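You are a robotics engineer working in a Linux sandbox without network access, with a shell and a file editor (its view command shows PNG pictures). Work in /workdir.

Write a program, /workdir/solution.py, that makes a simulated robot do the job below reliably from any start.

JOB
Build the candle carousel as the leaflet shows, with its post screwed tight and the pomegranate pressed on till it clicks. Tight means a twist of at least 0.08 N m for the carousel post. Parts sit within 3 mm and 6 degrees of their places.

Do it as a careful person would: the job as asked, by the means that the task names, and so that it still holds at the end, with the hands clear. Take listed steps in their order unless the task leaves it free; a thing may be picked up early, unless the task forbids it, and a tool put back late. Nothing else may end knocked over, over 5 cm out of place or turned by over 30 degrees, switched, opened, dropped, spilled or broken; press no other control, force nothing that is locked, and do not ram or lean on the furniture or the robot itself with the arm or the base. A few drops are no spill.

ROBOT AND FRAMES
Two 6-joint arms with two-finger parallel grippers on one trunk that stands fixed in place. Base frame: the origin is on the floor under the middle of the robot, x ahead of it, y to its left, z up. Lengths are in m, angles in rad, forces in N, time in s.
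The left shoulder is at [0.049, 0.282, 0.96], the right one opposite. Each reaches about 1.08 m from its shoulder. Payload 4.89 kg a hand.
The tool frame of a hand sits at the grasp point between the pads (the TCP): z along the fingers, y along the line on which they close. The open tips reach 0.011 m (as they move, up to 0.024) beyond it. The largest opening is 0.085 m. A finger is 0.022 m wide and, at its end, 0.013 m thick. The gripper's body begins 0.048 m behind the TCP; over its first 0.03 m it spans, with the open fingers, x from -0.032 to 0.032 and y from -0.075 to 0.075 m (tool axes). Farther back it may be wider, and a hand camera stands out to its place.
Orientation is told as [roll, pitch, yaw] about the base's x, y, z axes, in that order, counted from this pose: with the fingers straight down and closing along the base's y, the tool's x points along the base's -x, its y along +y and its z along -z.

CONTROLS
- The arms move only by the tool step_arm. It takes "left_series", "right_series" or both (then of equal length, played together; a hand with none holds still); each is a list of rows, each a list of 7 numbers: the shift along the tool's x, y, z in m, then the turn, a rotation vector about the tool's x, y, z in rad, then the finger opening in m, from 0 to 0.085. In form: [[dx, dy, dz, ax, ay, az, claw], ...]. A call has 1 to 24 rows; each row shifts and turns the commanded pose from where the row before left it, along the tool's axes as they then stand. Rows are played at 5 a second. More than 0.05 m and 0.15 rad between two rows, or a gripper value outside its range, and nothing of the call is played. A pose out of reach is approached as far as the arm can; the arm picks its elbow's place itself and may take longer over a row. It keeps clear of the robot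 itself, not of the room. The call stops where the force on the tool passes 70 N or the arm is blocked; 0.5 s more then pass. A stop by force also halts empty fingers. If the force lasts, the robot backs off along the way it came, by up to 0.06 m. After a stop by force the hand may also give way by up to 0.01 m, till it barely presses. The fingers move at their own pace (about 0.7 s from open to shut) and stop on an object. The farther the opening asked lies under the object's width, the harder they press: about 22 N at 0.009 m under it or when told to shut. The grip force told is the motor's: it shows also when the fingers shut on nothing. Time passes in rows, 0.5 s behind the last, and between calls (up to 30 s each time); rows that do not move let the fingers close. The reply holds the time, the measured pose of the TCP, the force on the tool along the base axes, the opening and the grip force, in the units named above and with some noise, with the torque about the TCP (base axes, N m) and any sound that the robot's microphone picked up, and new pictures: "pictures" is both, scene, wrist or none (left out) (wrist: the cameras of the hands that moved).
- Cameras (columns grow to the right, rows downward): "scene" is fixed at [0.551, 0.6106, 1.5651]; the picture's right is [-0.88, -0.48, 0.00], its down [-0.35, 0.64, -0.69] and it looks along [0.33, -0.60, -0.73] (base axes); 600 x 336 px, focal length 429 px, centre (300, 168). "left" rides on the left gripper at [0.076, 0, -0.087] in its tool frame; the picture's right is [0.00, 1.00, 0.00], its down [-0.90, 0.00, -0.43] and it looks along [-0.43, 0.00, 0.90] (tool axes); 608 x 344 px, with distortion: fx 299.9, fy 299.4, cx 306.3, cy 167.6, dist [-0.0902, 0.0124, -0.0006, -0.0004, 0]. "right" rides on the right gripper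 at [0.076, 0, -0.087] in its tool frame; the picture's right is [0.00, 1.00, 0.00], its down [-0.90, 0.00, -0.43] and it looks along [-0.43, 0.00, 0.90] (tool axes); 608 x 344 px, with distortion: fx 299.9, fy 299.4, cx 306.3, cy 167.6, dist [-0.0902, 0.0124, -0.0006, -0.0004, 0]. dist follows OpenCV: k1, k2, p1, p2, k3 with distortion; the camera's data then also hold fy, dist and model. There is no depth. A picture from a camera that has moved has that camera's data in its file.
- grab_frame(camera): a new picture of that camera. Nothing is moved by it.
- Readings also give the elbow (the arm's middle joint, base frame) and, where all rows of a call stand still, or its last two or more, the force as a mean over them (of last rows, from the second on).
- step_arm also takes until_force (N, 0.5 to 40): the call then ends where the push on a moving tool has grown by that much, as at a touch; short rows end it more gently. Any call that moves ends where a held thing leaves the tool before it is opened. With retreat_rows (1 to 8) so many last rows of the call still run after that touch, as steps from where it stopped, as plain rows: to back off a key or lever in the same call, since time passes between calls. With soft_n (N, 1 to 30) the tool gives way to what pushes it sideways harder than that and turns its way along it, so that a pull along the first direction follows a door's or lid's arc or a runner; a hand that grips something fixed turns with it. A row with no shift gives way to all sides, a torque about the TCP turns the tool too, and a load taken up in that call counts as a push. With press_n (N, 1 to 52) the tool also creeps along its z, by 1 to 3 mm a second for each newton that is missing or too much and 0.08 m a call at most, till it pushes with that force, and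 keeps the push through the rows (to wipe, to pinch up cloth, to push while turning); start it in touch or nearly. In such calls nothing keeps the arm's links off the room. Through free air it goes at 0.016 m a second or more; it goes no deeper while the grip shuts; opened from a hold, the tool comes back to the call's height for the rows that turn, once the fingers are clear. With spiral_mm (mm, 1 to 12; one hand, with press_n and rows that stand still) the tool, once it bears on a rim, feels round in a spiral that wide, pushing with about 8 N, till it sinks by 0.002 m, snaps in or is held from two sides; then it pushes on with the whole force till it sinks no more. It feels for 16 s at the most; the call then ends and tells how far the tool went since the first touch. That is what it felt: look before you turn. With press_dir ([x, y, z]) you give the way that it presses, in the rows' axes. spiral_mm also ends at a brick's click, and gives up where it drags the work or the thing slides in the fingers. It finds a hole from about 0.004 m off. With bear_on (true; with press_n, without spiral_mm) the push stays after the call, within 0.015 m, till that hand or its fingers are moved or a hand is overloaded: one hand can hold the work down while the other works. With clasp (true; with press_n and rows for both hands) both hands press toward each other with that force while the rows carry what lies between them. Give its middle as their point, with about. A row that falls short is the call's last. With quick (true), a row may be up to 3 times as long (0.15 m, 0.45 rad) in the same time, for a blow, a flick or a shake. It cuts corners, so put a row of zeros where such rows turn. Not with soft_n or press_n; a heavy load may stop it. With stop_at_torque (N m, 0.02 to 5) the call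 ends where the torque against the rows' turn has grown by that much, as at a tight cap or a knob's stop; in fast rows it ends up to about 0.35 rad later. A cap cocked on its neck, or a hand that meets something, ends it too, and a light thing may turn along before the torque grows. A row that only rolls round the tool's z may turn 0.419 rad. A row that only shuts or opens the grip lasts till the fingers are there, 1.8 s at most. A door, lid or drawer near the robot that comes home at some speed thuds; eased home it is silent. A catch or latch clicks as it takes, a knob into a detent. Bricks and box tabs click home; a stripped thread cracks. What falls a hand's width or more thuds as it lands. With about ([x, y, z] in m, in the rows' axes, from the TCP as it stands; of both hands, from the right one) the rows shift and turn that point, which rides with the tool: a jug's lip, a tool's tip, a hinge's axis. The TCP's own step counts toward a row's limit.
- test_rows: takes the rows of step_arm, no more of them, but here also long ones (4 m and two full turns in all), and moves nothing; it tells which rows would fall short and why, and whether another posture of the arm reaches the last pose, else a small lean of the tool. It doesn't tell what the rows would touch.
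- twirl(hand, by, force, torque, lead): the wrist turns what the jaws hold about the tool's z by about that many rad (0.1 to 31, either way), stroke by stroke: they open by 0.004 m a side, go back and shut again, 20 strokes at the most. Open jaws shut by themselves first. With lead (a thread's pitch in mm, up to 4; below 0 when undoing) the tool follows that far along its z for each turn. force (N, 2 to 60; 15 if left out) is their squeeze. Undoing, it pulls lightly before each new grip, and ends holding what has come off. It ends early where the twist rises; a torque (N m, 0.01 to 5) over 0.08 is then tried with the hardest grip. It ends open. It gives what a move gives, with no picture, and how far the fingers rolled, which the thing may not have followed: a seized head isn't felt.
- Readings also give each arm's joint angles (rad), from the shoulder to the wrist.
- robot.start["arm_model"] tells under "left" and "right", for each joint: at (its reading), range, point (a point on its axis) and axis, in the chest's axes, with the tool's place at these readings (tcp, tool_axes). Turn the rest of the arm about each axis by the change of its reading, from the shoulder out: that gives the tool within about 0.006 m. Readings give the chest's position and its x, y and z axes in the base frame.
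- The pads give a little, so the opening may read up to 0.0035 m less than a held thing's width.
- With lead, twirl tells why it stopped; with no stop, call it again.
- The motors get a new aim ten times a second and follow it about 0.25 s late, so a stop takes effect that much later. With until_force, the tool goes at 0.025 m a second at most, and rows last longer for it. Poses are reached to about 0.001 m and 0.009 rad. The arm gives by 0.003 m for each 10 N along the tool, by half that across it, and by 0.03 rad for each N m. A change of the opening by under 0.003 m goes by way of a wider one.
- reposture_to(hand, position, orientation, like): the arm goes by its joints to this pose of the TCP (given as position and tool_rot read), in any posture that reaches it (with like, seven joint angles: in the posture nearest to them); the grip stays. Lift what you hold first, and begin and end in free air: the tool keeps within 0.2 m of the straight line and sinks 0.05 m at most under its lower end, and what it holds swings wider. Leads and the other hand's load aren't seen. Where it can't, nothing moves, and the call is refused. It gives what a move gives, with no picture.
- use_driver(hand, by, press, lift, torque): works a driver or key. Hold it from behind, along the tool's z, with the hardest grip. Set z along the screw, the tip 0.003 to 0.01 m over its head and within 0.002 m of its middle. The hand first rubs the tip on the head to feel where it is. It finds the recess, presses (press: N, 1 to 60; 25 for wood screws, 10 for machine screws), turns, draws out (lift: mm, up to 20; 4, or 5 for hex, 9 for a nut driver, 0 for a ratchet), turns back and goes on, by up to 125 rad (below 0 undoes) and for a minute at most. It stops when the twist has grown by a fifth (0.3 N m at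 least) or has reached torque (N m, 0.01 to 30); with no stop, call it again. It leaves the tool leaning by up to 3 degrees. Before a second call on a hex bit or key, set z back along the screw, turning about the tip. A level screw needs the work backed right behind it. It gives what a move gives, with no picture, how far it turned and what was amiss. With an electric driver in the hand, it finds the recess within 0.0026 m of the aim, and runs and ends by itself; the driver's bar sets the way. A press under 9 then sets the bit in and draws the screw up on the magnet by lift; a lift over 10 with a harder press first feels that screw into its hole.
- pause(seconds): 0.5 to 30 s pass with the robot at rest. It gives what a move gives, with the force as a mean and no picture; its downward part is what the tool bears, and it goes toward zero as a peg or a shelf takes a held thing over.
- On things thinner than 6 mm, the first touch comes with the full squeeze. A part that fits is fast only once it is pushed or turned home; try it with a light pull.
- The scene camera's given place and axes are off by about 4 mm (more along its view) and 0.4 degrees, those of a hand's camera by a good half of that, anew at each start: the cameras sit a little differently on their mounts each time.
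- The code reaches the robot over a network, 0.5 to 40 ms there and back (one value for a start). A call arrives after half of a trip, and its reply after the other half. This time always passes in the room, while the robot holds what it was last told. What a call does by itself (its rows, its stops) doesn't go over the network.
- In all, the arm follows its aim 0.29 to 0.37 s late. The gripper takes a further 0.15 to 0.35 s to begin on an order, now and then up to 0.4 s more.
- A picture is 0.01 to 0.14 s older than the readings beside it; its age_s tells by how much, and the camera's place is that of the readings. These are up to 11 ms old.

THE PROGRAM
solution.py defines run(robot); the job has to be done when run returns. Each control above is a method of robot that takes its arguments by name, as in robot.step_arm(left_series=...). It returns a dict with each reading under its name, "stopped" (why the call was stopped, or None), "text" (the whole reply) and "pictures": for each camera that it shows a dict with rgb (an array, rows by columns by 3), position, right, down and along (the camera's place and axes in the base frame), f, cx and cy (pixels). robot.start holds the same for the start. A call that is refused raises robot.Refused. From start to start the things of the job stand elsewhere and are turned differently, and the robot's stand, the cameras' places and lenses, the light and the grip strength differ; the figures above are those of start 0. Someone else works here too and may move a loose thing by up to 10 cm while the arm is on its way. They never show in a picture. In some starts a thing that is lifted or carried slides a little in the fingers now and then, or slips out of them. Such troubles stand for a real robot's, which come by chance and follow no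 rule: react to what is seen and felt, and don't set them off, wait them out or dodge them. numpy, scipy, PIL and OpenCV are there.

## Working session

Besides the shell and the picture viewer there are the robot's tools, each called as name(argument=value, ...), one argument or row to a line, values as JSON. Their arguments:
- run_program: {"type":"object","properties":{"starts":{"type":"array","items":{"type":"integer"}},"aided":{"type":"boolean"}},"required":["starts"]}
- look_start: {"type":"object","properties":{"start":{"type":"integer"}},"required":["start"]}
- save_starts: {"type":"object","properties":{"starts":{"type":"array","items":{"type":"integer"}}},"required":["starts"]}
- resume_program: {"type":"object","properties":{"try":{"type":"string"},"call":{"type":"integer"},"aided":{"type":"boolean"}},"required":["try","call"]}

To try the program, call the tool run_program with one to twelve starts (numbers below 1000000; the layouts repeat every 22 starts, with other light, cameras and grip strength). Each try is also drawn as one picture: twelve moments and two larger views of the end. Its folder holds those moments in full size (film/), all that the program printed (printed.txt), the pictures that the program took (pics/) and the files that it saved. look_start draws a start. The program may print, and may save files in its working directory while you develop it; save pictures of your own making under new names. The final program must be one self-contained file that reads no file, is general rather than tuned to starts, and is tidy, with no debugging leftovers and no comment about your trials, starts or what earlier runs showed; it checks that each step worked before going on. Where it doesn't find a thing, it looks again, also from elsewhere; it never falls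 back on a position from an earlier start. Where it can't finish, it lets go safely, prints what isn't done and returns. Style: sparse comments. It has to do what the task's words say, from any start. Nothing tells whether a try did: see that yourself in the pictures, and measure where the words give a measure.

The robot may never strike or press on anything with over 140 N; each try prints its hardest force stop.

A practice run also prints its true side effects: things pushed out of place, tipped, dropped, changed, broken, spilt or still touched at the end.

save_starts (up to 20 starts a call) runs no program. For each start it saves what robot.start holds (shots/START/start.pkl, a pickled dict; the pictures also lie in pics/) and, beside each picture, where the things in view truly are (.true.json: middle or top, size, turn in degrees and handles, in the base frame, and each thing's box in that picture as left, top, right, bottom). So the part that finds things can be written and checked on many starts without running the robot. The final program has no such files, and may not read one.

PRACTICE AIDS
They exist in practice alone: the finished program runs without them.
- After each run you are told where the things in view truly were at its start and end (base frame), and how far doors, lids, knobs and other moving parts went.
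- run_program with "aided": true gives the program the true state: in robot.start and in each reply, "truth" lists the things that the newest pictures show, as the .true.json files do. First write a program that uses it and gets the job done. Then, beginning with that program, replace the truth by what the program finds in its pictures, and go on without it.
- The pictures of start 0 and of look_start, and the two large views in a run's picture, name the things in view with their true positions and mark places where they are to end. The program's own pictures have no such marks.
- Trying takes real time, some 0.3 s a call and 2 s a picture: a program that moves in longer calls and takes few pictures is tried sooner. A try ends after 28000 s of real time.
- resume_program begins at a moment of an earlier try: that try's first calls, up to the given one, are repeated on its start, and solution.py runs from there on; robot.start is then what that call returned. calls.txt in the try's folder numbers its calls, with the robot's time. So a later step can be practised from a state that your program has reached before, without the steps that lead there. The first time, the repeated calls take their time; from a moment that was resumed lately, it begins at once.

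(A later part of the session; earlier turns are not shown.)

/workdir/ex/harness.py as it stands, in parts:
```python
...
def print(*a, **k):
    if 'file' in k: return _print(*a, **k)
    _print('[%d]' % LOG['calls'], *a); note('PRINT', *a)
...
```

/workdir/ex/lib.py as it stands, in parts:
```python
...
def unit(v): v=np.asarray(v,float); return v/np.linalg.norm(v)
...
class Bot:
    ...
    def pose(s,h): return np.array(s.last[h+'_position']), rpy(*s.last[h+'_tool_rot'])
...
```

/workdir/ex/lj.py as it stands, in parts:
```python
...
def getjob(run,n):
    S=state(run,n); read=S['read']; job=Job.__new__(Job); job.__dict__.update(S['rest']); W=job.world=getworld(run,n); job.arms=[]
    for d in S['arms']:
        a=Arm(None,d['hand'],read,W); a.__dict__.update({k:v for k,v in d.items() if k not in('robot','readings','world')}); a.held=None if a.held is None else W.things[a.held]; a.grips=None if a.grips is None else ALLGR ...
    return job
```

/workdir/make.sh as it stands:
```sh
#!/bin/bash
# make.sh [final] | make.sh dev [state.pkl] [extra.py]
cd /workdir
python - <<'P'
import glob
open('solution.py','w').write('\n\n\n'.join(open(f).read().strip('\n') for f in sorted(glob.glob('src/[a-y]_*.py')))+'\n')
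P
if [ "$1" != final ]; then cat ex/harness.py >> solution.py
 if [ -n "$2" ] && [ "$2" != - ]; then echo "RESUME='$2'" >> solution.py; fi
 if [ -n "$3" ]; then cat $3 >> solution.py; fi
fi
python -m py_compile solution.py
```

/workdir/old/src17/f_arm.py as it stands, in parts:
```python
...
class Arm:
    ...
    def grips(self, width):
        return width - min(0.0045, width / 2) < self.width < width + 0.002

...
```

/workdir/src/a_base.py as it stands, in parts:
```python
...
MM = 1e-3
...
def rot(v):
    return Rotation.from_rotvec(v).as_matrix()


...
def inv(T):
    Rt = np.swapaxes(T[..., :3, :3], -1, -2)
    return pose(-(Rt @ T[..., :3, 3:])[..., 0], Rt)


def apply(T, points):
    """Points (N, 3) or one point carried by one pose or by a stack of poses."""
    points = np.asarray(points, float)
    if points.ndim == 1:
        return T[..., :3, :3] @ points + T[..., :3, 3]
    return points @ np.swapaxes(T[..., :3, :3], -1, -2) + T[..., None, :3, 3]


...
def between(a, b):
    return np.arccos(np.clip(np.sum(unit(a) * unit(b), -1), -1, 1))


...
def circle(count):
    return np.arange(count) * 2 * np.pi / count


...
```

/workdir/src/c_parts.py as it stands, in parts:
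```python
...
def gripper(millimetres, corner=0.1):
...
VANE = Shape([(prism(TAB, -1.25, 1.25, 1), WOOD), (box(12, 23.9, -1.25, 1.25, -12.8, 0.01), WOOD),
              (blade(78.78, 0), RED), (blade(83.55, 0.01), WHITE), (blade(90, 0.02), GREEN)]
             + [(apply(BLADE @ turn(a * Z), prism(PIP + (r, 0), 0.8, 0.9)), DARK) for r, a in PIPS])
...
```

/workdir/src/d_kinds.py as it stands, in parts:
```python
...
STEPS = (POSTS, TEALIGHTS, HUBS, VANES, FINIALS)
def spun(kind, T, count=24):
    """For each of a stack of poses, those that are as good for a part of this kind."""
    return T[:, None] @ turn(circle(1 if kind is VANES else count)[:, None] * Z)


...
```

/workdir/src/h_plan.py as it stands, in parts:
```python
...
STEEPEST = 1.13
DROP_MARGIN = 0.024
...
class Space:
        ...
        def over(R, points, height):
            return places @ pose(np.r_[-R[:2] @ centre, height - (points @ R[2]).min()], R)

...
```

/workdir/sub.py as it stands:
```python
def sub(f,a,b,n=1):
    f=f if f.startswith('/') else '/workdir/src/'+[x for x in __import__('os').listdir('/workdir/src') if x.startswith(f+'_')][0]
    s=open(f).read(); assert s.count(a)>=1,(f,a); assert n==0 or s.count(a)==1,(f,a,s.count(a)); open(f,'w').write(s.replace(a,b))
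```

```bash
cd /workdir; cat src/g_arm.py; cat ex/lays.py; cd ex; timeout 200 python lays.py | tail -50
```

```text
# ---------------------------------------------------------------- arms

UPPER_ARM, FOREARM, OFFSET, WRIST, TOOL = 0.425, 0.392, 0.134, 0.1, 0.242
LINK_RADIUS = 0.058
HOVER = 0.055
DOWN = np.diag([-1.0, 1.0, -1.0])


class Trouble(Exception):
    """A step didn't go as planned; the text says what was seen or felt."""
    weight = 1


class Arm:
    def __init__(self, robot, hand, readings, world):
        self.robot, self.hand, self.readings, self.world = robot, hand, readings, world
        self.side = 1 if hand == "left" else -1
        chest = pose(readings["chest position"], np.array(readings["chest axes"]).T)
        self.base = apply(chest, readings["arm_model"][hand]["point"][0])
        self.rest = pose(self.base + (0.38, -self.side * OFFSET, 0.12), DOWN)
        self.aim = self.T
        self.claw = OPEN
        self.camera = CAMERA
        self.held = self.grips = None
        self.busy = True
        self.heard = ""

    @property
    def T(self):
        R = Rotation.from_euler("xyz", self.readings[self.hand + "_tool_rot"]).as_matrix()
        return pose(self.readings[self.hand + "_position"], R @ DOWN)

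    @property
    def width(self):
        return self.readings[self.hand + "_gripper_width"]

    @property
    def load(self):
        return self.held and (self.held.shape, self.held.held)

    def joints(self, T):
        """Joint angles for tool poses, and their room to the limits (below 0: out of reach, from 1: ample)."""
        x, z = T[..., :3, 0], T[..., :3, 2]
        wrist = T[..., :3, 3] - TOOL * z - self.base
        swing = np.arctan2(wrist[..., 1], wrist[..., 0]) + self.side * np.arcsin(
            OFFSET / np.maximum(np.hypot(wrist[..., 0], wrist[..., 1]), OFFSET))
        u, v = heading(swing), heading(swing + np.pi / 2)
        a = unit(np.cross(z, v))
        ahead, up = dot(wrist - WRIST * a, u), (wrist - WRIST * a)[..., 2]
        reach = np.hypot(ahead, up)
        elbow = np.arccos(np.clip((reach ** 2 - UPPER_ARM ** 2 - FOREARM ** 2) / (2 * UPPER_ARM * FOREARM), -1, 1))
        shoulder = np.arctan2(ahead, up) - np.arctan2(FOREARM * np.sin(elbow), UPPER_ARM + FOREARM * np.cos(elbow))
        pitch, lean = np.arctan2(-a[..., 2], dot(a, u)), np.arcsin(np.clip(dot(z, v), -1, 1))
        roll = np.arctan2(dot(x, np.cross(z, a)), -dot(x, a))
        room = np.min([(0.808 - reach) / 0.03, (reach - 0.22) / 0.05, (3.0 - np.abs(roll)) / 0.25,
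                       (1.2 - np.abs(lean)) / 0.3, (1.5 - np.abs(pitch)) / 0.3], axis=0)
        return np.stack([swing, shoulder, elbow, pitch, lean, roll], -1), room

    def skeleton(self, q):
        """Tool poses for joint angles, with the centres of balls that fill forearm and wrist."""
        swing, shoulder, elbow, pitch, lean, roll = np.moveaxis(q[..., None], -2, 0)
        u, v = heading(swing[..., 0]), heading(swing[..., 0] + np.pi / 2)
        bend = self.base + UPPER_ARM * (np.sin(shoulder) * u + np.cos(shoulder) * Z)
        end = bend + FOREARM * (np.sin(shoulder + elbow) * u + np.cos(shoulder + elbow) * Z)
        a = np.cos(pitch) * u - np.sin(pitch) * Z
        z = np.cos(lean) * np.cross(v, a) + np.sin(lean) * v
        x = np.sin(roll) * np.cross(z, a) - np.cos(roll) * a
        inner = end - self.side * OFFSET * v
        wrist = inner + WRIST * a
        balls = [*np.linspace(bend, end, 7), (end + inner) / 2, inner, (inner + wrist) / 2, wrist]
        return pose(wrist + TOOL * z, np.stack([x, np.cross(z, x), z], -1)), np.stack(balls, -2)

    def call(self, control, **arguments):
        self.busy = True
        try:
            reply = control(**arguments)
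        except self.robot.Refused as refusal:
            raise Trouble(f"the robot refused: {refusal}") from refusal
        self.readings.update(reply)
        if self.held:
            self.held.T = self.T @ self.held.held
        self.heard += "".join(line for line in reply["text"].splitlines() if line.startswith("heard"))
        return reply

    def play(self, poses, picture=False, **options):
        """Plays one row for each pose; tells why it was stopped, or None."""
        steps = inv(np.array([self.aim, *poses[:-1]])) @ np.array(poses)
        rows = [[*map(float, step[:3, 3]), *map(float, rotvec(step[:3, :3])), float(self.claw)] for step in steps]
        for first in range(0, len(rows), 24):
            if picture and first + 24 >= len(rows):
                options["pictures"] = "wrist"
            series = {self.hand + "_series": rows[first:first + 24]}
            stopped = self.call(self.robot.step_arm, **series, **options)["stopped"]
            self.aim = self.on_path([self.aim, *poses[first:first + 24]]) if stopped else poses[first:first + 24][-1]
            if self.held and self.empty():
                thing, self.held = self.held, None
                self.world.forget(thing)
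                self.set_claw(self.grips.width + 0.006)
                raise Trouble(f"a {thing.kind.name} slipped out of the fingers")
            if stopped:
                break
        return stopped

    def on_path(self, path):
        """After a stop the commanded pose lies on the path, as far along as the tool got."""
        fine = np.vstack([blend(a, b, np.linspace(0, 1, 40)) for a, b in zip(path, path[1:])])
        nearest = fine[np.linalg.norm(fine[:, :3, 3] - self.T[:3, 3], axis=1).argmin()]
        return nearest if np.less(gap(nearest, self.T), (0.003, 0.02)).all() else self.T

    def line(self, T, step=0.02, start=None):
        start = self.aim if start is None else start
        distance, angle = gap(start, T)
        count = int(max(distance / step, angle / 0.1)) + 1
        return list(blend(start, T, np.arange(1, count + 1) / count))

    def go(self, poses, picture=False):
        """Plays rows to their end; a hand that lags is waited for, one that has drifted is led back."""
        goal = poses[-1]
        for waited in range(3):
            stopped = self.play(poses, picture)
            if stopped:
                raise Trouble(f"the {self.hand} hand didn't get there: {stopped}")
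            if np.less(gap(self.T, goal), (0.006, 0.04)).all():
                return
            if waited:
                self.aim = self.T
            poses = self.line(goal) + [goal] * 3
        raise Trouble(f"the {self.hand} hand fell short")

    def settle(self, T, within, axis=Z, tip=0 * Z):
        """Eases down `axis` onto a pose till the point `tip` of the tool is on its line; tells whether it touched."""
        start = pose(0.003 * axis) @ T
        for _ in range(4):
            if self.touches(self.line(start, 0.005) + self.line(T, 0.0012, start), 3):
                return True
            if np.linalg.norm(np.cross(apply(self.T, tip) - apply(T, tip), axis)) < within:
                break
            self.aim = blend(self.aim, self.T, [0.5])[0]
        return False

    def touches(self, poses, force):
        """Moves till the push has grown by `force`; tells whether it did."""
        stopped = self.play(poses, until_force=force)
        if stopped and "as much as was asked" not in stopped:
            raise Trouble(stopped)
        return bool(stopped)

    def feel(self, shift, force, step=0.004):
        return self.touches(self.line(pose(shift) @ self.aim, step), force)

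    def set_claw(self, width):
        self.claw = float(np.clip(width, 0, OPEN))
        self.play([self.aim] * 2)

    def empty(self):
        return self.width < self.grips.width - min(0.0045, self.grips.width / 2)

    def view(self):
        """The picture that came with the last move."""
        cover = [(gripper(round(self.width / MM)), self.T)]
        return View(self.readings["pictures"][self.hand], self.T @ self.camera, cover)

    def look(self, poses):
        """Plays rows and gives a picture from the hand at rest."""
        self.go([*poses, poses[-1], poses[-1]], picture=True)
        if gap(self.T, self.aim)[0] > 0.0015:
            self.aim = pose(self.T[:3, 3], self.aim[:3, :3])
        return self.view()

    def withdraw(self):
        return self.look(self.line(backed(self.aim, HOVER), 0.012))

    def let_go(self, margin):
        """Opens the fingers by a margin and draws them back; gives the picture from there."""
        thing, self.held = self.held, None
        thing.held = None
        self.set_claw(self.grips.width + margin)
        return self.withdraw()

    def calibrate(self, views):
        """Finds the camera's true seat from where its pictures show the open fingers."""
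        bare, fits = [copy.copy(view) for view in views], []
        for view in bare:
            view.T, view.cover = CAMERA, []
        for shift in (CAMERA[:3, 3] - self.camera[:3, 3], *RNG.normal(0, 0.0035, (30, 3))):
            fits.append(fit(gripper(85.2, 5.1), pose(shift), bare, (), spread(0.005, 0.003), (14, 10, 6, 3, 2, 2)))
            if fits[-1][1] > 0.85:
                break
        T, share, _ = max(fits, key=itemgetter(1))
        if share > 0.7:
            camera = inv(T) @ CAMERA @ PAD_BIAS
            for view in views:
                view.T = view.T @ inv(self.camera) @ camera
            self.camera = camera

import re,glob,sys
for f in sorted(glob.glob('/workdir/runs/0[23]*/notes.txt')):
    if f.split('/')[-2][:3]<'021': continue
    L=[l.strip() for l in open(f)]; take=None
    for i,l in enumerate(L):
        if ' take ' in l: take=l
        if 'lay_down vane' in l and ' set 0 ' not in take:
            m=re.search(r'tilt (\d+) (\w+) set (\d+) grip (\d+).*lean (\d+)',take); res=[]
            for x in L[i+1:i+6]:
                if 'refit vane' in x or 'found vane' in x: res.append(re.search(r'tilt (\d+)',x)[1]+('' if 'False' not in x else '?'))
                if ' take ' in x: break
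            print(f.split('/')[-2],l.split()[0],'from',m[1],m[2],'set',m[3],'grip',m[4],'->',res)
023_start51 [243] from 110 left set 2 grip 54 -> ['47?', '28']
023_start53 [253] from 89 right set 2 grip 53 -> ['49?', '82']
023_start53 [264] from 82 right set 2 grip 53 -> ['49?', '82']
023_start53 [276] from 82 right set 2 grip 54 -> ['47?', '28']
027_start3 [373] from 151 left set 1 grip 61 -> ['45?', '27']
027_start3 [400] from 151 left set 1 grip 61 -> ['46?', '27', '27']
027_start7 [1562] from 109 left set 2 grip 54 -> ['47?', '82', '82']
027_start7 [1631] from 134 left set 5 grip 43 -> ['41?', '27']
029_start106 [231] from 37 left set 3 grip 8 -> ['26']
031_start117 [221] from 109 left set 2 grip 54 -> ['47?', '82']
031_start117 [236] from 82 left set 2 grip 39 -> ['44?', '82']
031_start117 [248] from 82 left set 2 grip 55 -> ['44?', '82']
031_start117 [261] from 82 left set 2 grip 39 -> ['44?', '82']
031_start117 [275] from 82 left set 2 grip 55 -> ['45?', '82']
031_start117 [287] from 82 left set 2 grip 55 -> ['44?', '28']
031_start119 [227] from 89 right set 2 grip 69 -> ['48?', '28']
```

```bash
cd /workdir; cat ex/lj.py; cat ex/harness.py; grep -n "" runs/031_start117/notes.txt | sed -n '/\[21[0-9]\]/,/\[30[0-9]\]/p' | head -80; ls runs/031_start117 | head -100 | tr '\n' ' '
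```

```text
from dev import *
ALLGRIPS=[g for k in STEPS for g in (k.grips,*k.spares)]
def getjob(run,n):
    S=state(run,n); read=S['read']; job=Job.__new__(Job); job.__dict__.update(S['rest']); W=job.world=getworld(run,n); job.arms=[]
    for d in S['arms']:
        a=Arm(None,d['hand'],read,W); a.__dict__.update({k:v for k,v in d.items() if k not in('robot','readings','world')}); a.held=None if a.held is None else W.things[a.held]; a.grips=None if a.grips is None else ALLGRIPS[a.grips] if run[:3]>'023' else a.held and a.held.kind.grips; job.arms.append(a)
    return job

# ================= development harness (not part of the final program)
import pickle, copyreg, time, os, sys
np.set_printoptions(precision=3, suppress=True, linewidth=170)
KINDS = {k.name: k for k in (FOOTS, *STEPS, LEAFLETS)}
ALLGRIPS = [g for k in STEPS for g in (k.grips, *k.spares)]
LOG = dict(calls=0, views=[], events=[])
def note(*a):
    with open('notes.txt', 'a') as f: print('[%d]' % LOG['calls'], *a, file=f)
_print = print
def print(*a, **k):
    if 'file' in k: return _print(*a, **k)
    _print('[%d]' % LOG['calls'], *a); note('PRINT', *a)
class Spy:
    def __init__(s, robot): s.r = robot; s.start = robot.start; s.Refused = robot.Refused
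    def __getattr__(s, name):
        def call(**k):
            LOG['calls'] += 1
            r = getattr(s.r, name)(**k)
            if 'truth' in r: LOG['truth'] = r['truth']
            h = 'left' if 'left_series' in k or k.get('hand') == 'left' else 'right'
            heard = [l for l in r['text'].splitlines() if l.startswith('heard')]
            with open('moves.txt', 'a') as f:
                _print(LOG['calls'], name, h, len(k.get(h + '_series', [])), {a: b for a, b in k.items() if 'series' not in a and a != 'hand'}, 't', r.get('time'), r.get(h + '_position'), 'F', r.get(h + '_contact_force'), 'w', r.get(h + '_gripper_width'), r.get('stopped') or '', *heard, file=f)
            if heard: note(*heard)
            if name == 'step_arm' and k.get('pictures'):
                LOG['views'].append(LOG['calls'])
                pickle.dump(dict(pic=r['pictures'][h], cam=h, read={a: b for a, b in r.items() if a not in ('pictures', 'text')}), open('view%d.pkl' % LOG['calls'], 'wb'))
            return r
        return call
def dump_state(job):
    W = job.world; ix = {id(t): k for k, t in enumerate(W.things)}
    things = [dict(t.__dict__, kind=t.kind.name, shape=None, base=ix.get(id(t.base)), tried=collections.Counter()) for t in W.things]
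    arms = [dict(a.__dict__, robot=None, readings=None, world=None, held=ix.get(id(a.held)), grips=a.grips and ALLGRIPS.index(a.grips)) for a in job.arms]
    rest = {}
    read = {k: v for k, v in job.arms[0].readings.items() if k != 'pictures'}
    pickle.dump(dict(world=dict(W.__dict__, things=things), arms=arms, rest=rest, read=read, calls=LOG['calls']), open('state%d.pkl' % LOG['calls'], 'wb'))
def load_state(path, robot):
    S = pickle.load(open(path, 'rb')); read = S['read']
    job = Job.__new__(Job); job.__dict__.update(S['rest']); W = job.world = World(); W.__dict__.update(S['world'])
    W.things = []
    for d in S['world']['things']:
        t = Thing(KINDS[d['kind']], d['T']); t.__dict__.update({k: v for k, v in d.items() if k not in ('kind', 'shape')}); W.things.append(t)
    for t in W.things: t.base = None if t.base is None else W.things[t.base]
    job.arms = []
    for d in S['arms']:
        a = Arm(robot, d['hand'], read, W); a.__dict__.update({k: v for k, v in d.items() if k not in ('robot', 'readings', 'world')}); a.held = None if a.held is None else W.things[a.held]; a.grips = None if a.grips is None else ALLGRIPS[a.grips]; job.arms.append(a)
    LOG['calls'] = S['calls']
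    return job
def wrap(cls, name, after=None, before=None):
    old = getattr(cls, name)
    def new(self, *a, **k):
        pre = before(self, *a, **k) if before else None
        r = old(self, *a, **k)
        if after: after(self, r, pre, *a, **k)
        return r
    setattr(cls, name, new)
def diff(A, B, axes=None):
    axes = A if axes is None else axes
    return 'mm %s deg %s' % (np.round((B[:3, 3] - A[:3, 3]) @ axes[:3, :3] * 1000, 1), np.round(np.degrees(rotvec(B[:3, :3] @ A[:3, :3].T) @ axes[:3, :3]), 1))
def mid(t, T): return T @ pose((0.018, 0, -0.0128) if t.kind is VANES else (0, 0, 0))
wrap(Job, 'step', before=lambda j: dump_state(j))
wrap(Job, 'take', before=lambda j, arm, t, G, g, tool: note('take', t.kind.name, t.centre, 'tilt %.0f' % np.degrees(between(t.T[:3, 2], Z)), arm.hand, 'set', [t.kind.grips, *t.kind.spares].index(G), 'grip', g, 'pitch %.0f skew %.1f lean %.0f' % (np.degrees(np.arctan2(G.after[g][0, 2], -G.after[g][2, 2])), gap(G.after[g], G.before[g])[1], np.degrees(between(tool[:3, 2], -Z)))))
wrap(Job, 'sight_load', before=lambda j, arm, v, **k: arm.held.held, after=lambda j, r, pre, arm, v, **k: note('  load' + '(felt)' * bool(k.get('felt')), ' '.join('%.2f' % e[4][1] for e in LOG['events'] if e[0] == LOG['calls'] and e[1] == 'sight_load'), diff(mid(arm.held, pre), mid(arm.held, arm.held.held), np.eye(4))))
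wrap(World, 'track', before=lambda w, b, v: b.T, after=lambda w, r, pre, b, v: note('  track', b.kind.name, r, '%.2f n %.0f' % LOG['events'][-1][4][1:], diff(pre, b.T, np.eye(4))))
wrap(World, 'sits', after=lambda w, r, pre, t, v: note('  sits', t.kind.name, r, '%.2f n %.0f' % LOG['events'][-1][4][1:], diff(*(T @ pose(t.shape.centre) for T in (LOG['events'][-1][3], LOG['events'][-1][4][0])))))
wrap(Job, 'insert', before=lambda j, arm, *a: (LOG['calls'], arm.held.held), after=lambda j, r, pre, arm, seat: note('  insert', arm.held.kind.name, r, 'calls', LOG['calls'] - pre[0], 'end', diff(mid(arm.held, arm.held.tool_for(seat, arm.aim) @ arm.held.held), mid(arm.held, arm.held.T), seat)))
wrap(Job, 'lay_down', before=lambda j, arm: note('lay_down', arm.held.kind.name))
wrap(Job, 'look_around', before=lambda j, hints: j.world.lacking() and note('look_around', [k.name for k in j.world.lacking()], len(hints)))
wrap(World, 'refit', before=lambda w, t, v: t.T, after=lambda w, r, pre, t, v: note('  refit', t.kind.name, r, 'offset %.1f tilt %.0f' % (1000 * offset(t.kind, pre, t.T), np.degrees(between(t.T[:3, 2], Z)))))
wrap(World, 'admit', before=lambda w, t: len(w.things), after=lambda w, r, pre, t: len(w.things) > pre and LOG['calls'] > 10 and note('  found', t.kind.name, t.centre, 'tilt %.0f merit %.2f' % (np.degrees(between(t.T[:3, 2], Z)), t.merit)))
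_fit = fit
def fit(shape, T, views, cover, doubt, *a):
    r = _fit(shape, T, views, cover, doubt, *a)
    who = sys._getframe(1).f_code.co_name
    if who == 'attempt': who = sys._getframe(2).f_code.co_name
    if who in ('sits', 'sight_load', 'track'):
        LOG['events'].append((LOG['calls'], who, [k.name for k in KINDS.values() if k.shape is shape][0], T, r, [v.T for v in views]))
    return r
RESUME = None
PATIENCE = 18
_run = run
def run(robot):
    global Job
    robot = Spy(robot); t0 = time.process_time()
    job = load_state(RESUME, robot) if RESUME else Job(robot)
    if RESUME: job.survey = lambda: None
    cls, Job = Job, lambda robot: job
    try: _run(robot)
    finally:
        Job = cls
        pickle.dump(LOG['events'], open('events.pkl', 'wb')); dump_state(job)
        print('cpu %.0f s, time %s' % (time.process_time() - t0, job.arms[0].readings['time']))
98:[211]   insert vane True calls 3 end mm [ 0.4  1.6 -0.9] deg [ 0.1 -0.2 -0.3]
99:[213]   track hub True 0.67 n 29 mm [ 0.1  0.3 -0. ] deg [-0.2 -0.3  6.1]
100:[213]   sits vane True 0.88 n 255 mm [ 0.6 -3.6 -0.8] deg [-1.4 -0.  -4.8]
101:[213] take vane [0.611 0.255 0.748] tilt 109 left set 2 grip 54 pitch 145 skew 0.0 lean 33
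102:[215]   refit vane True offset 1.3 tilt 107
103:[221] lay_down vane
104:[226]   refit vane False offset 0.0 tilt 47
105:[226] look_around ['vane'] 1
106:[228]   found vane [0.682 0.302 0.753] tilt 82 merit 1.09
107:[228] take vane [0.682 0.302 0.753] tilt 82 left set 2 grip 39 pitch 123 skew 0.0 lean 55
108:[230]   refit vane True offset 3.3 tilt 83
109:[236] lay_down vane
110:[240]   refit vane False offset 0.0 tilt 44
111:[240] look_around ['vane'] 1
112:[241]   found vane [0.694 0.295 0.754] tilt 82 merit 1.11
113:[241] take vane [0.694 0.295 0.754] tilt 82 left set 2 grip 55 pitch 123 skew 0.0 lean 55
114:[243]   refit vane True offset 1.4 tilt 81
115:[248] lay_down vane
116:[252]   refit vane False offset 0.0 tilt 44
117:[252] look_around ['vane'] 1
118:[253]   found vane [0.689 0.304 0.754] tilt 82 merit 1.12
119:[253] take vane [0.689 0.304 0.754] tilt 82 left set 2 grip 39 pitch 123 skew 0.0 lean 55
120:[255]   refit vane True offset 3.4 tilt 83
121:[261] lay_down vane
122:[265]   refit vane False offset 0.0 tilt 44
123:[265] look_around ['vane'] 1
124:[266]   found vane [0.696 0.298 0.754] tilt 82 merit 1.09
125:[266] take vane [0.696 0.298 0.754] tilt 82 left set 2 grip 55 pitch 123 skew 0.0 lean 55
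126:[268]   refit vane True offset 2.3 tilt 82
127:[275] lay_down vane
128:[279]   refit vane False offset 0.0 tilt 45
129:[279] look_around ['vane'] 1
130:[280]   found vane [0.696 0.298 0.753] tilt 82 merit 1.10
131:[280] take vane [0.696 0.298 0.753] tilt 82 left set 2 grip 55 pitch 123 skew 0.0 lean 55
132:[281]   refit vane True offset 2.1 tilt 80
133:[287] lay_down vane
134:[291]   refit vane False offset 0.0 tilt 44
135:[291] look_around ['vane'] 1
136:[292]   found vane [0.675 0.303 0.749] tilt 28 merit 1.01
137:[292] take vane [0.675 0.303 0.749] tilt 28 left set 0 grip 36 pitch 0 skew 0.0 lean 28
138:[293]   refit vane True offset 1.8 tilt 28
139:[300]   load 0.89 0.88 mm [-2.   0.4  0.1] deg [-0.2 -3.3  0.1]
calls.txt events.pkl film film.png moves.txt notes.txt pics printed.txt solution.py state109.pkl state118.pkl state12.pkl state129.pkl state137.pkl state148.pkl state154.pkl state163.pkl state170.pkl state181.pkl state188.pkl state19.pkl state197.pkl state205.pkl state213.pkl state221.pkl state226.pkl state228.pkl state236.pkl state240.pkl state241.pkl state248.pkl state252.pkl state253.pkl state261.pkl state265.pkl state266.pkl state275.pkl state279.pkl state280.pkl state287.pkl state29.pkl state291.pkl state292.pkl state298.pkl state310.pkl state317.pkl state328.pkl state330.pkl state39.pkl state45.pkl state54.pkl state60.pkl state74.pkl state80.pkl state91.pkl state98.pkl view10.pkl view100.pkl view101.pkl view109.pkl view11.pkl view111.pkl view119.pkl view12.pkl view120.pkl view121.pkl view129.pkl view13.pkl view131.pkl view138.pkl view139.pkl view140.pkl view148.pkl view149.pkl view156.pkl view157.pkl view158.pkl view163.pkl view165.pkl view171.pkl view172.pkl view173.pkl view181.pkl view183.pkl view189.pkl view190.pkl view191.pkl view197.pkl view199.pkl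 view2.pkl view20.pkl view206.pkl view207.pkl view208.pkl view21.pkl view213.pkl view215.pkl view22.pkl view223.pkl view226.pkl 
```

```bash
cd /workdir/ex; cat > k1.py <<'E'
from lj import *
import sys
def settle(kind, R):
    """quasi static topple: returns down dir in part frame"""
    c = kind.shape.corners - COM
    d = -R[2]
    for step in [0.01]*600:
        a = unit(np.cross(d, (0.3,0.5,0.8))); b=np.cross(d,a)
        cand = unit(d + step*(np.cos(circle(72))[:,None]*a+np.sin(circle(72))[:,None]*b))
        h=(c@cand.T).max(0)
        if h.min()>=(c@d).max(): break
        d=cand[h.argmin()]
    return d
COM=np.array([0.052,0,0.0055])
print(VANE.centre)
for run,n in (('031_start117',221),('031_start117',236),('031_start117',248),('031_start119',227)):
    try: job=getjob(run,n)
    except Exception as e: print(run,n,e); continue
    arm=[a for a in job.arms if a.held]
    if not arm: continue
    arm=arm[0]; thing=arm.held; claw=arm.grips.width+DROP_MARGIN
    corners=apply(thing.held,thing.shape.corners)
    rests=np.vstack(spun(thing.kind,pose(R=thing.kind.rests))@inv(thing.held))
    print(run,n,'leans needed',np.degrees(between(rests[:,:3,2],-Z)))
    for R in rests[1:,:3,:3]:
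      for lean in np.linspace(STEEPEST,0.4,6):
        L=rot(unit(np.cross(Z,R[:,2]))*max(between(R[:,2],-Z)-lean,0))@R
        drop=(corners@L[2]).min()-(gripper(round(claw/MM)).corners@L[2]).min()
        P=L@thing.held[:3,:3]
        e=Rotation.from_matrix(P).as_euler('xyz',degrees=True)
        d=settle(thing.kind,P)
        print('  lean %.0f drop %.0f mm roll %.0f pitch %.0f -> tilt %.0f'%(np.degrees(lean),drop*1000,e[0],e[1],np.degrees(between(-d,Z))))
      print()
E
timeout 200 python k1.py; cd ..; python mont.py 2>&1 | head -5; cat mont.py | head -20; ls runs/031_start117/pics | head -70 | tr '\n' ' '
```

```text
[0.051 0.    0.004]
031_start117 221 leans needed [ 85.667  85.667  88.903 110.25 ]
  lean 65 drop 27 mm roll -44 pitch 18 -> tilt 26
  lean 56 drop 9 mm roll -53 pitch 19 -> tilt 27
  lean 48 drop -9 mm roll -62 pitch 20 -> tilt 26
  lean 40 drop -18 mm roll -71 pitch 20 -> tilt 27
  lean 31 drop -23 mm roll -80 pitch 20 -> tilt 26
  lean 23 drop -28 mm roll -89 pitch 19 -> tilt 81

  lean 65 drop 27 mm roll -46 pitch 11 -> tilt 26
  lean 56 drop 10 mm roll -54 pitch 12 -> tilt 27
  lean 48 drop -8 mm roll -63 pitch 14 -> tilt 27
  lean 40 drop -18 mm roll -71 pitch 15 -> tilt 27
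  lean 31 drop -23 mm roll -80 pitch 15 -> tilt 26
  lean 23 drop -28 mm roll -88 pitch 16 -> tilt 81

  lean 65 drop 27 mm roll -45 pitch 15 -> tilt 26
  lean 56 drop 10 mm roll -53 pitch 17 -> tilt 27
  lean 48 drop -8 mm roll -62 pitch 17 -> tilt 26
  lean 40 drop -18 mm roll -71 pitch 18 -> tilt 27
  lean 31 drop -23 mm roll -80 pitch 18 -> tilt 27
  lean 23 drop -28 mm roll -88 pitch 18 -> tilt 81

031_start117 236 leans needed [ 82.318  82.318  87.654 106.879]
  lean 65 drop 28 mm roll -39 pitch 22 -> tilt 27
  lean 56 drop 11 mm roll -48 pitch 25 -> tilt 26
  lean 48 drop -8 mm roll -57 pitch 28 -> tilt 27
  lean 40 drop -17 mm roll -66 pitch 30 -> tilt 26
  lean 31 drop -23 mm roll -76 pitch 31 -> tilt 26
  lean 23 drop -29 mm roll -85 pitch 32 -> tilt 26

  lean 65 drop 28 mm roll -42 pitch 16 -> tilt 27
  lean 56 drop 10 mm roll -50 pitch 20 -> tilt 27
  lean 48 drop -8 mm roll -59 pitch 23 -> tilt 27
  lean 40 drop -18 mm roll -67 pitch 26 -> tilt 26
  lean 31 drop -24 mm roll -76 pitch 28 -> tilt 27
  lean 23 drop -29 mm roll -86 pitch 29 -> tilt 26

  lean 65 drop 28 mm roll -38 pitch 25 -> tilt 27
  lean 56 drop 11 mm roll -47 pitch 28 -> tilt 27
  lean 48 drop -8 mm roll -56 pitch 30 -> tilt 27
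  lean 40 drop -17 mm roll -66 pitch 32 -> tilt 27
  lean 31 drop -23 mm roll -75 pitch 33 -> tilt 27
  lean 23 drop -28 mm roll -85 pitch 34 -> tilt 26

031_start117 248 leans needed [ 82.397  82.397  87.683 106.978]
  lean 65 drop 29 mm roll -40 pitch 22 -> tilt 26
  lean 56 drop 11 mm roll -48 pitch 25 -> tilt 27
  lean 48 drop -7 mm roll -57 pitch 28 -> tilt 26
  lean 40 drop -17 mm roll -66 pitch 30 -> tilt 26
  lean 31 drop -23 mm roll -76 pitch 31 -> tilt 27
  lean 23 drop -28 mm roll -86 pitch 32 -> tilt 27

  lean 65 drop 28 mm roll -43 pitch 16 -> tilt 27
  lean 56 drop 10 mm roll -51 pitch 19 -> tilt 27
  lean 48 drop -8 mm roll -59 pitch 23 -> tilt 27
  lean 40 drop -18 mm roll -68 pitch 25 -> tilt 26
  lean 31 drop -23 mm roll -77 pitch 27 -> tilt 26
  lean 23 drop -28 mm roll -86 pitch 29 -> tilt 27

  lean 65 drop 29 mm roll -38 pitch 25 -> tilt 27
  lean 56 drop 11 mm roll -47 pitch 28 -> tilt 26
  lean 48 drop -7 mm roll -56 pitch 30 -> tilt 27
  lean 40 drop -16 mm roll -66 pitch 32 -> tilt 26
  lean 31 drop -22 mm roll -76 pitch 33 -> tilt 26
  lean 23 drop -28 mm roll -86 pitch 33 -> tilt 27

031_start119 227 leans needed [ 92.923  92.923  91.515 112.454]
  lean 65 drop 26 mm roll -50 pitch 5 -> tilt 27
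  lean 56 drop 11 mm roll -58 pitch 3 -> tilt 26
  lean 48 drop -5 mm roll -66 pitch -0 -> tilt 27
  lean 40 drop -13 mm roll -74 pitch -3 -> tilt 71
  lean 31 drop -17 mm roll -82 pitch -6 -> tilt 81
  lean 23 drop -21 mm roll -90 pitch -9 -> tilt 82

  lean 65 drop 27 mm roll -48 pitch -2 -> tilt 27
  lean 56 drop 13 mm roll -56 pitch -5 -> tilt 27
  lean 48 drop -2 mm roll -64 pitch -7 -> tilt 26
  lean 40 drop -11 mm roll -72 pitch -9 -> tilt 70
  lean 31 drop -15 mm roll -80 pitch -11 -> tilt 82
  lean 23 drop -19 mm roll -89 pitch -12 -> tilt 82

  lean 65 drop 22 mm roll -46 pitch -8 -> tilt 27
  lean 56 drop 8 mm roll -55 pitch -10 -> tilt 27
  lean 48 drop -6 mm roll -63 pitch -12 -> tilt 26
  lean 40 drop -11 mm roll -71 pitch -13 -> tilt 81
  lean 31 drop -14 mm roll -80 pitch -14 -> tilt 82
  lean 23 drop -18 mm roll -88 pitch -15 -> tilt 82

Traceback (most recent call last):
  File "/workdir/mont.py", line 11, in <module>
    mont([cv2.imread(f) for f in sys.argv[4:]],sys.argv[1],int(sys.argv[2]),float(sys.argv[3]),[f.split('/')[-1][:-4] for f in sys.argv[4:]])
                                               ~~~~~~~~^^^
IndexError: list index out of range
import sys,cv2,numpy as np
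def mont(ims,out,cols=2,scale=1.0,labels=None):
    ims=[cv2.resize(i,None,fx=scale,fy=scale,interpolation=cv2.INTER_CUBIC if scale>1 else cv2.INTER_AREA) for i in ims]
    h=max(i.shape[0] for i in ims); w=max(i.shape[1] for i in ims)
    rows=(len(ims)+cols-1)//cols; M=np.zeros((rows*h,cols*w,3),np.uint8)
    for k,i in enumerate(ims):
        y,x=k//cols*h,k%cols*w; M[y:y+i.shape[0],x:x+i.shape[1]]=i
        if labels: cv2.putText(M,str(labels[k]),(x+3,y+14),0,0.5,(0,255,255),1)
    cv2.imwrite(out,M)
if __name__=='__main__':
    mont([cv2.imread(f) for f in sys.argv[4:]],sys.argv[1],int(sys.argv[2]),float(sys.argv[3]),[f.split('/')[-1][:-4] for f in sys.argv[4:]])
000_left.json 000_left.png 000_right.json 000_right.png 000_scene.json 000_scene.png 003_right.json 003_right.png 004_right.json 004_right.png 005_right.json 005_right.png 007_right.json 007_right.png 010_left.json 010_left.png 011_left.json 011_left.png 012_left.json 012_left.png 014_left.json 014_left.png 015_left.json 015_left.png 017_left.json 017_left.png 018_left.json 018_left.png 028_left.json 028_left.png 029_left.json 029_left.png 030_left.json 030_left.png 040_left.json 040_left.png 041_left.json 041_left.png 054_left.json 054_left.png 055_left.json 055_left.png 062_left.json 062_left.png 063_left.json 063_left.png 064_left.json 064_left.png 071_left.json 071_left.png 072_left.json 072_left.png 079_left.json 079_left.png 080_left.json 080_left.png 082_left.json 082_left.png 088_left.json 088_left.png 094_left.json 094_left.png 095_left.json 095_left.png 102_left.json 102_left.png 103_left.json 103_left.png 104_left.json 104_left.png 
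```

```bash
cd /workdir; cp -r src old/src31; python - <<'E'
from sub import sub
sub('h', '''        for lean in np.linspace(STEEPEST, 0.4, 5):
            leaning = rot(unit(np.cross(Z, R[:, 2])) * max(between(R[:, 2], -Z) - lean, 0)) @ R
            tools = over(leaning, np.vstack([corners, gripper(round(claw / MM)).corners]), 0.008)
''', '''        # A hand that leans far leaves the part less to topple, but may have to let go of it in the air.
        topples = np.maximum(between(R[:, 2], -Z) - np.linspace(STEEPEST, 0.4, 6), 0)
        leanings = rot(topples[:, None] * unit(np.cross(Z, R[:, 2]))) @ R
        both = np.vstack([corners, gripper(round(claw / MM)).corners])
        falls = (leanings[:, 2] @ corners.T).min(1) - (leanings[:, 2] @ both.T).min(1)
        for leaning in leanings[np.argsort(topples + 25 * falls * (topples < 0.85).any(), kind="stable")]:
            tools = over(leaning, both, 0.008)
''')
E
sed -n 218,226p runs/031_start117/calls.txt | cut -c1-200; sed -n 219,223p runs/031_start117/moves.txt; grep -h lay_down runs/0[23]*/notes.txt | awk '{print $3}' | sort | uniq -c; grep -l "lay_down" runs/02[4-9]*/notes.txt runs/03*/notes.txt
```

```text
218 645.2 s step_arm
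219 646.7 s step_arm
220 647.9 s step_arm
221 649.3 s step_arm
222 655.8 s step_arm
223 658.6 s step_arm
224 662.6 s step_arm
225 664.0 s step_arm
226 666.1 s step_arm
219 step_arm left 2 {} t 646.7 [0.6121, 0.2562, 0.7796] F [-0.1, 0.0, 0.7] w 0.0022 
220 step_arm left 3 {'until_force': 12} t 647.9 [0.6129, 0.2563, 0.7877] F [0.7, 0.5, -1.2] w 0.0022 
221 step_arm left 4 {} t 649.3 [0.6809, 0.2558, 0.8171] F [0.0, -0.2, 0.3] w 0.0022 
222 step_arm left 24 {} t 655.8 [0.7447, 0.3037, 0.9818] F [0.1, -0.6, 0.4] w 0.0022 
223 step_arm left 11 {'pictures': 'wrist'} t 658.6 [0.6831, 0.2635, 0.8427] F [-0.7, 0.1, 0.9] w 0.0022 
      1 hub
     11 pomegranate
    292 post
      3 tealight
     18 vane
runs/025_start0/notes.txt
runs/025_start1/notes.txt
runs/025_start3/notes.txt
runs/026_start0/notes.txt
runs/026_start1/notes.txt
runs/026_start10/notes.txt
runs/026_start3/notes.txt
runs/027_start0/notes.txt
runs/027_start1/notes.txt
runs/027_start3/notes.txt
runs/027_start7/notes.txt
runs/029_start106/notes.txt
runs/030_start54/notes.txt
runs/030_start8/notes.txt
runs/031_start117/notes.txt
runs/031_start119/notes.txt
runs/031_start125/notes.txt
```

```bash
cd /workdir; python - <<'E'
from sub import sub
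sub('h', 'topples + 25 * falls * (topples < 0.85).any()', 'topples + 25 * falls')
E
./make.sh dev - ; cd ex; cat > k2.py <<'E'
from lj import *
import collections
COMS={'vane':np.array([0.052,0,0.0055]),'pomegranate':np.array([0,0,0.028])}
def settle(kind, R):
    c = kind.shape.corners - COMS.get(kind.name,kind.shape.centre); c=c[ConvexHull(c).vertices]
    d = -R[2]
    for step in [0.02]*300:
        a = unit(np.cross(d, (0.3,0.5,0.8))); b=np.cross(d,a)
        cand = unit(d + step*(np.cos(circle(72))[:,None]*a+np.sin(circle(72))[:,None]*b))
        h=(c@cand.T).max(0)
        if h.min()>=(c@d).max(): break
        d=cand[h.argmin()]
    return d
for kind in STEPS:
  for s,G in enumerate([kind.grips,*kind.spares[:len(kind.spares)//2]]):
    out=collections.Counter()
    for k,A in enumerate(G.after):
        held=inv(A); claw=G.width+DROP_MARGIN
        corners=apply(held,kind.shape.corners)
        rests=np.vstack(spun(kind,pose(R=kind.rests))@inv(held)); R=rests[rests[:,2,2].argmin(),:3,:3]
        need=between(R[:,2],-Z)
        if need>1.9: continue
        topples=np.maximum(need-np.linspace(STEEPEST,0.4,6),0)
        L=rot(topples[:,None]*unit(np.cross(Z,R[:,2])))@R
        both=np.vstack([corners,gripper(round(claw/MM)).corners])
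        falls=(L[:,2]@corners.T).min(1)-(L[:,2]@both.T).min(1)
        j=np.argsort(topples+25*falls,kind='stable')[0]
        if topples[j]!=topples[0]:
            r=[int(round(np.degrees(between(-settle(kind,L[i]@held[:3,:3]),Z))/10)*10) for i in (0,j)]
            out[(int(round(np.degrees(need)/10)*10), 'fall %d->%d'%(round(falls[0]*100),round(falls[j]*100)),'topple->%d'%(round(np.degrees(topples[j])/10)*10),*r)]+=1
        else: out['same']+=1
    print(kind.name,s); 
    for a,b in out.items(): print('    ',a,b)
E
timeout 500 python k2.py
```

```text
post 0
     same 9
post 1
     same 98
tealight 0
     same 9
tealight 1
     (60, 'fall 1->1', 'topple->0', 0, 0) 1
     same 10
     (110, 'fall 3->0', 'topple->60', 0, 0) 1
     (90, 'fall 3->0', 'topple->40', 0, 0) 1
tealight 2
     (90, 'fall 2->0', 'topple->40', 0, 0) 2
hub 0
     same 7
hub 1
     (60, 'fall 2->0', 'topple->10', 0, 0) 1
     same 10
     (110, 'fall 2->0', 'topple->50', 0, 0) 1
     (90, 'fall 3->0', 'topple->40', 0, 0) 1
hub 2
     (90, 'fall 2->0', 'topple->30', 0, 0) 2
vane 0
     same 56
vane 1
     same 32
     (60, 'fall 1->0', 'topple->10', 30, 30) 2
     (80, 'fall 2->0', 'topple->20', 30, 30) 1
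     (60, 'fall 3->1', 'topple->10', 30, 30) 1
     (50, 'fall 1->0', 'topple->10', 30, 30) 2
     (40, 'fall 1->0', 'topple->10', 30, 30) 2
     (30, 'fall 0->0', 'topple->0', 30, 30) 2
vane 2
     (70, 'fall 3->0', 'topple->20', 30, 30) 20
     (80, 'fall 2->0', 'topple->30', 30, 30) 6
     (90, 'fall 4->1', 'topple->40', 30, 30) 2
     (90, 'fall 4->0', 'topple->50', 30, 30) 2
     (90, 'fall 4->1', 'topple->50', 30, 30) 2
     (90, 'fall 3->0', 'topple->40', 30, 30) 14
     (90, 'fall 2->0', 'topple->50', 30, 30) 2
     (90, 'fall 2->0', 'topple->40', 30, 30) 8
     (90, 'fall 1->0', 'topple->40', 30, 30) 10
     same 6
     (90, 'fall 1->0', 'topple->30', 30, 30) 4
     (80, 'fall 1->0', 'topple->30', 30, 30) 2
     (80, 'fall 2->0', 'topple->20', 30, 30) 4
     (70, 'fall 2->0', 'topple->30', 30, 30) 2
     (70, 'fall 4->0', 'topple->30', 30, 30) 4
     (80, 'fall 3->0', 'topple->30', 30, 30) 8
     (90, 'fall 2->1', 'topple->40', 30, 30) 2
     (90, 'fall 2->0', 'topple->30', 30, 30) 2
     (70, 'fall 4->1', 'topple->20', 30, 30) 2
     (80, 'fall 4->0', 'topple->40', 30, 30) 2
     (80, 'fall 4->0', 'topple->30', 30, 30) 2
     (70, 'fall 3->0', 'topple->30', 30, 30) 2
vane 3
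     same 12
vane 4
vane 5
     (100, 'fall 2->0', 'topple->50', 30, 140) 1
     (90, 'fall 2->0', 'topple->30', 30, 30) 1
     (80, 'fall 3->0', 'topple->30', 30, 30) 2
     (60, 'fall 2->0', 'topple->10', 30, 30) 1
     same 23
     (70, 'fall 1->0', 'topple->10', 30, 30) 1
     (100, 'fall 2->0', 'topple->40', 30, 30) 1
     (70, 'fall 4->0', 'topple->20', 30, 30) 1
     (50, 'fall 1->0', 'topple->10', 30, 30) 1
pomegranate 0
     same 9
pomegranate 1
     (60, 'fall 1->0', 'topple->10', 80, 80) 2
     same 36
pomegranate 2
     same 38
     (20, 'fall 0->0', 'topple->0', 80, 80) 6
     (30, 'fall 1->0', 'topple->0', 80, 80) 4
pomegranate 3
     same 10
```

```bash
cd /workdir; ./make.sh dev /workdir/runs/031_start117/state221.pkl; tail -3 solution.py
```

```text
        pickle.dump(LOG['events'], open('events.pkl', 'wb')); dump_state(job)
        print('cpu %.0f s, time %s' % (time.process_time() - t0, job.arms[0].readings['time']))
RESUME='/workdir/runs/031_start117/state221.pkl'
```

resume_program(
  try="031_start117",
  call=221,
)

```text
start 117: the program ran to its end; ended at 1370 s after 269 calls; force stops 0; side effects: carousel vane2 on the floor; carousel vane4 on the floor; picture: runs/032_start117/film.png
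truly, at the start (base frame, m): red tealight middle [0.903, 0.334, 0.751], turned 79.0 degrees; red tealight middle [0.714, 0.152, 0.751], turned 143.0 degrees; red tealight middle [0.771, -0.093, 0.751], turned 84.0 degrees; red tealight middle [1.007, -0.232, 0.742], turned -99.0 degrees; slotted wooden hub middle [0.863, 0.09, 0.748], turned -155.0 degrees; melon vane middle [0.818, 0.337, 0.748], turned -176.0 degrees; melon vane middle [0.611, 0.255, 0.747], turned 97.0 degrees; melon vane middle [0.866, 0.238, 0.748], turned -132.0 degrees; melon vane middle [0.657, -0.22, 0.743], turned -6.0 degrees; melon vane middle [0.906, -0.071, 0.748], turned -153.0 degrees; melon vane middle [0.81, -0.186, 0.759], turned -90.0 degrees; carousel post middle [0.895, 0.03, 0.817], turned 0.0 degrees; pomegranate finial middle [0.851, -0.307, 0.765], turned -114.0 degrees; marble carousel foot middle [0.73, 0.03, 0.753], turned -90.0 degrees; carousel board middle [0.785, 0.03, 0.746], turned -90.0 degrees
truly, at the end (base frame, m): red tealight middle [0.694, -0.007, 0.769], turned 83.0 degrees; red tealight middle [0.766, 0.065, 0.769], turned 178.0 degrees; red tealight middle [0.693, 0.065, 0.769], turned 123.0 degrees; red tealight middle [0.766, -0.006, 0.769], turned -38.0 degrees; slotted wooden hub middle [0.73, 0.03, 0.891], turned -149.0 degrees; melon vane middle [0.775, 0.055, 0.903], turned 31.0 degrees; melon vane middle [0.73, 0.081, 0.903], turned 91.0 degrees; melon vane middle [0.287, -0.033, 0.013], turned -28.0 degrees; melon vane middle [0.686, 0.004, 0.903], turned -149.0 degrees; melon vane middle [0.26, -0.127, 0.013], turned 66.0 degrees; melon vane middle [0.775, 0.004, 0.903], turned -29.0 degrees; carousel post middle [0.73, 0.029, 0.835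], turned -3.0 degrees; pomegranate finial middle [0.73, 0.029, 0.929], turned -79.0 degrees
[223] a vane slipped out of the fingers
[269] a vane doesn't sit in its place
[313] the vane didn't go in
[318] the vane didn't go in
[334] the vane didn't go in
[346] a vane doesn't sit in its place
[368] a vane doesn't sit in its place
[390] a vane doesn't sit in its place
[442] no vane was found
[466] no vane was found
[489] no vane was found
[490] Not done: vane.
[490] cpu 113 s, time 1369.7
```

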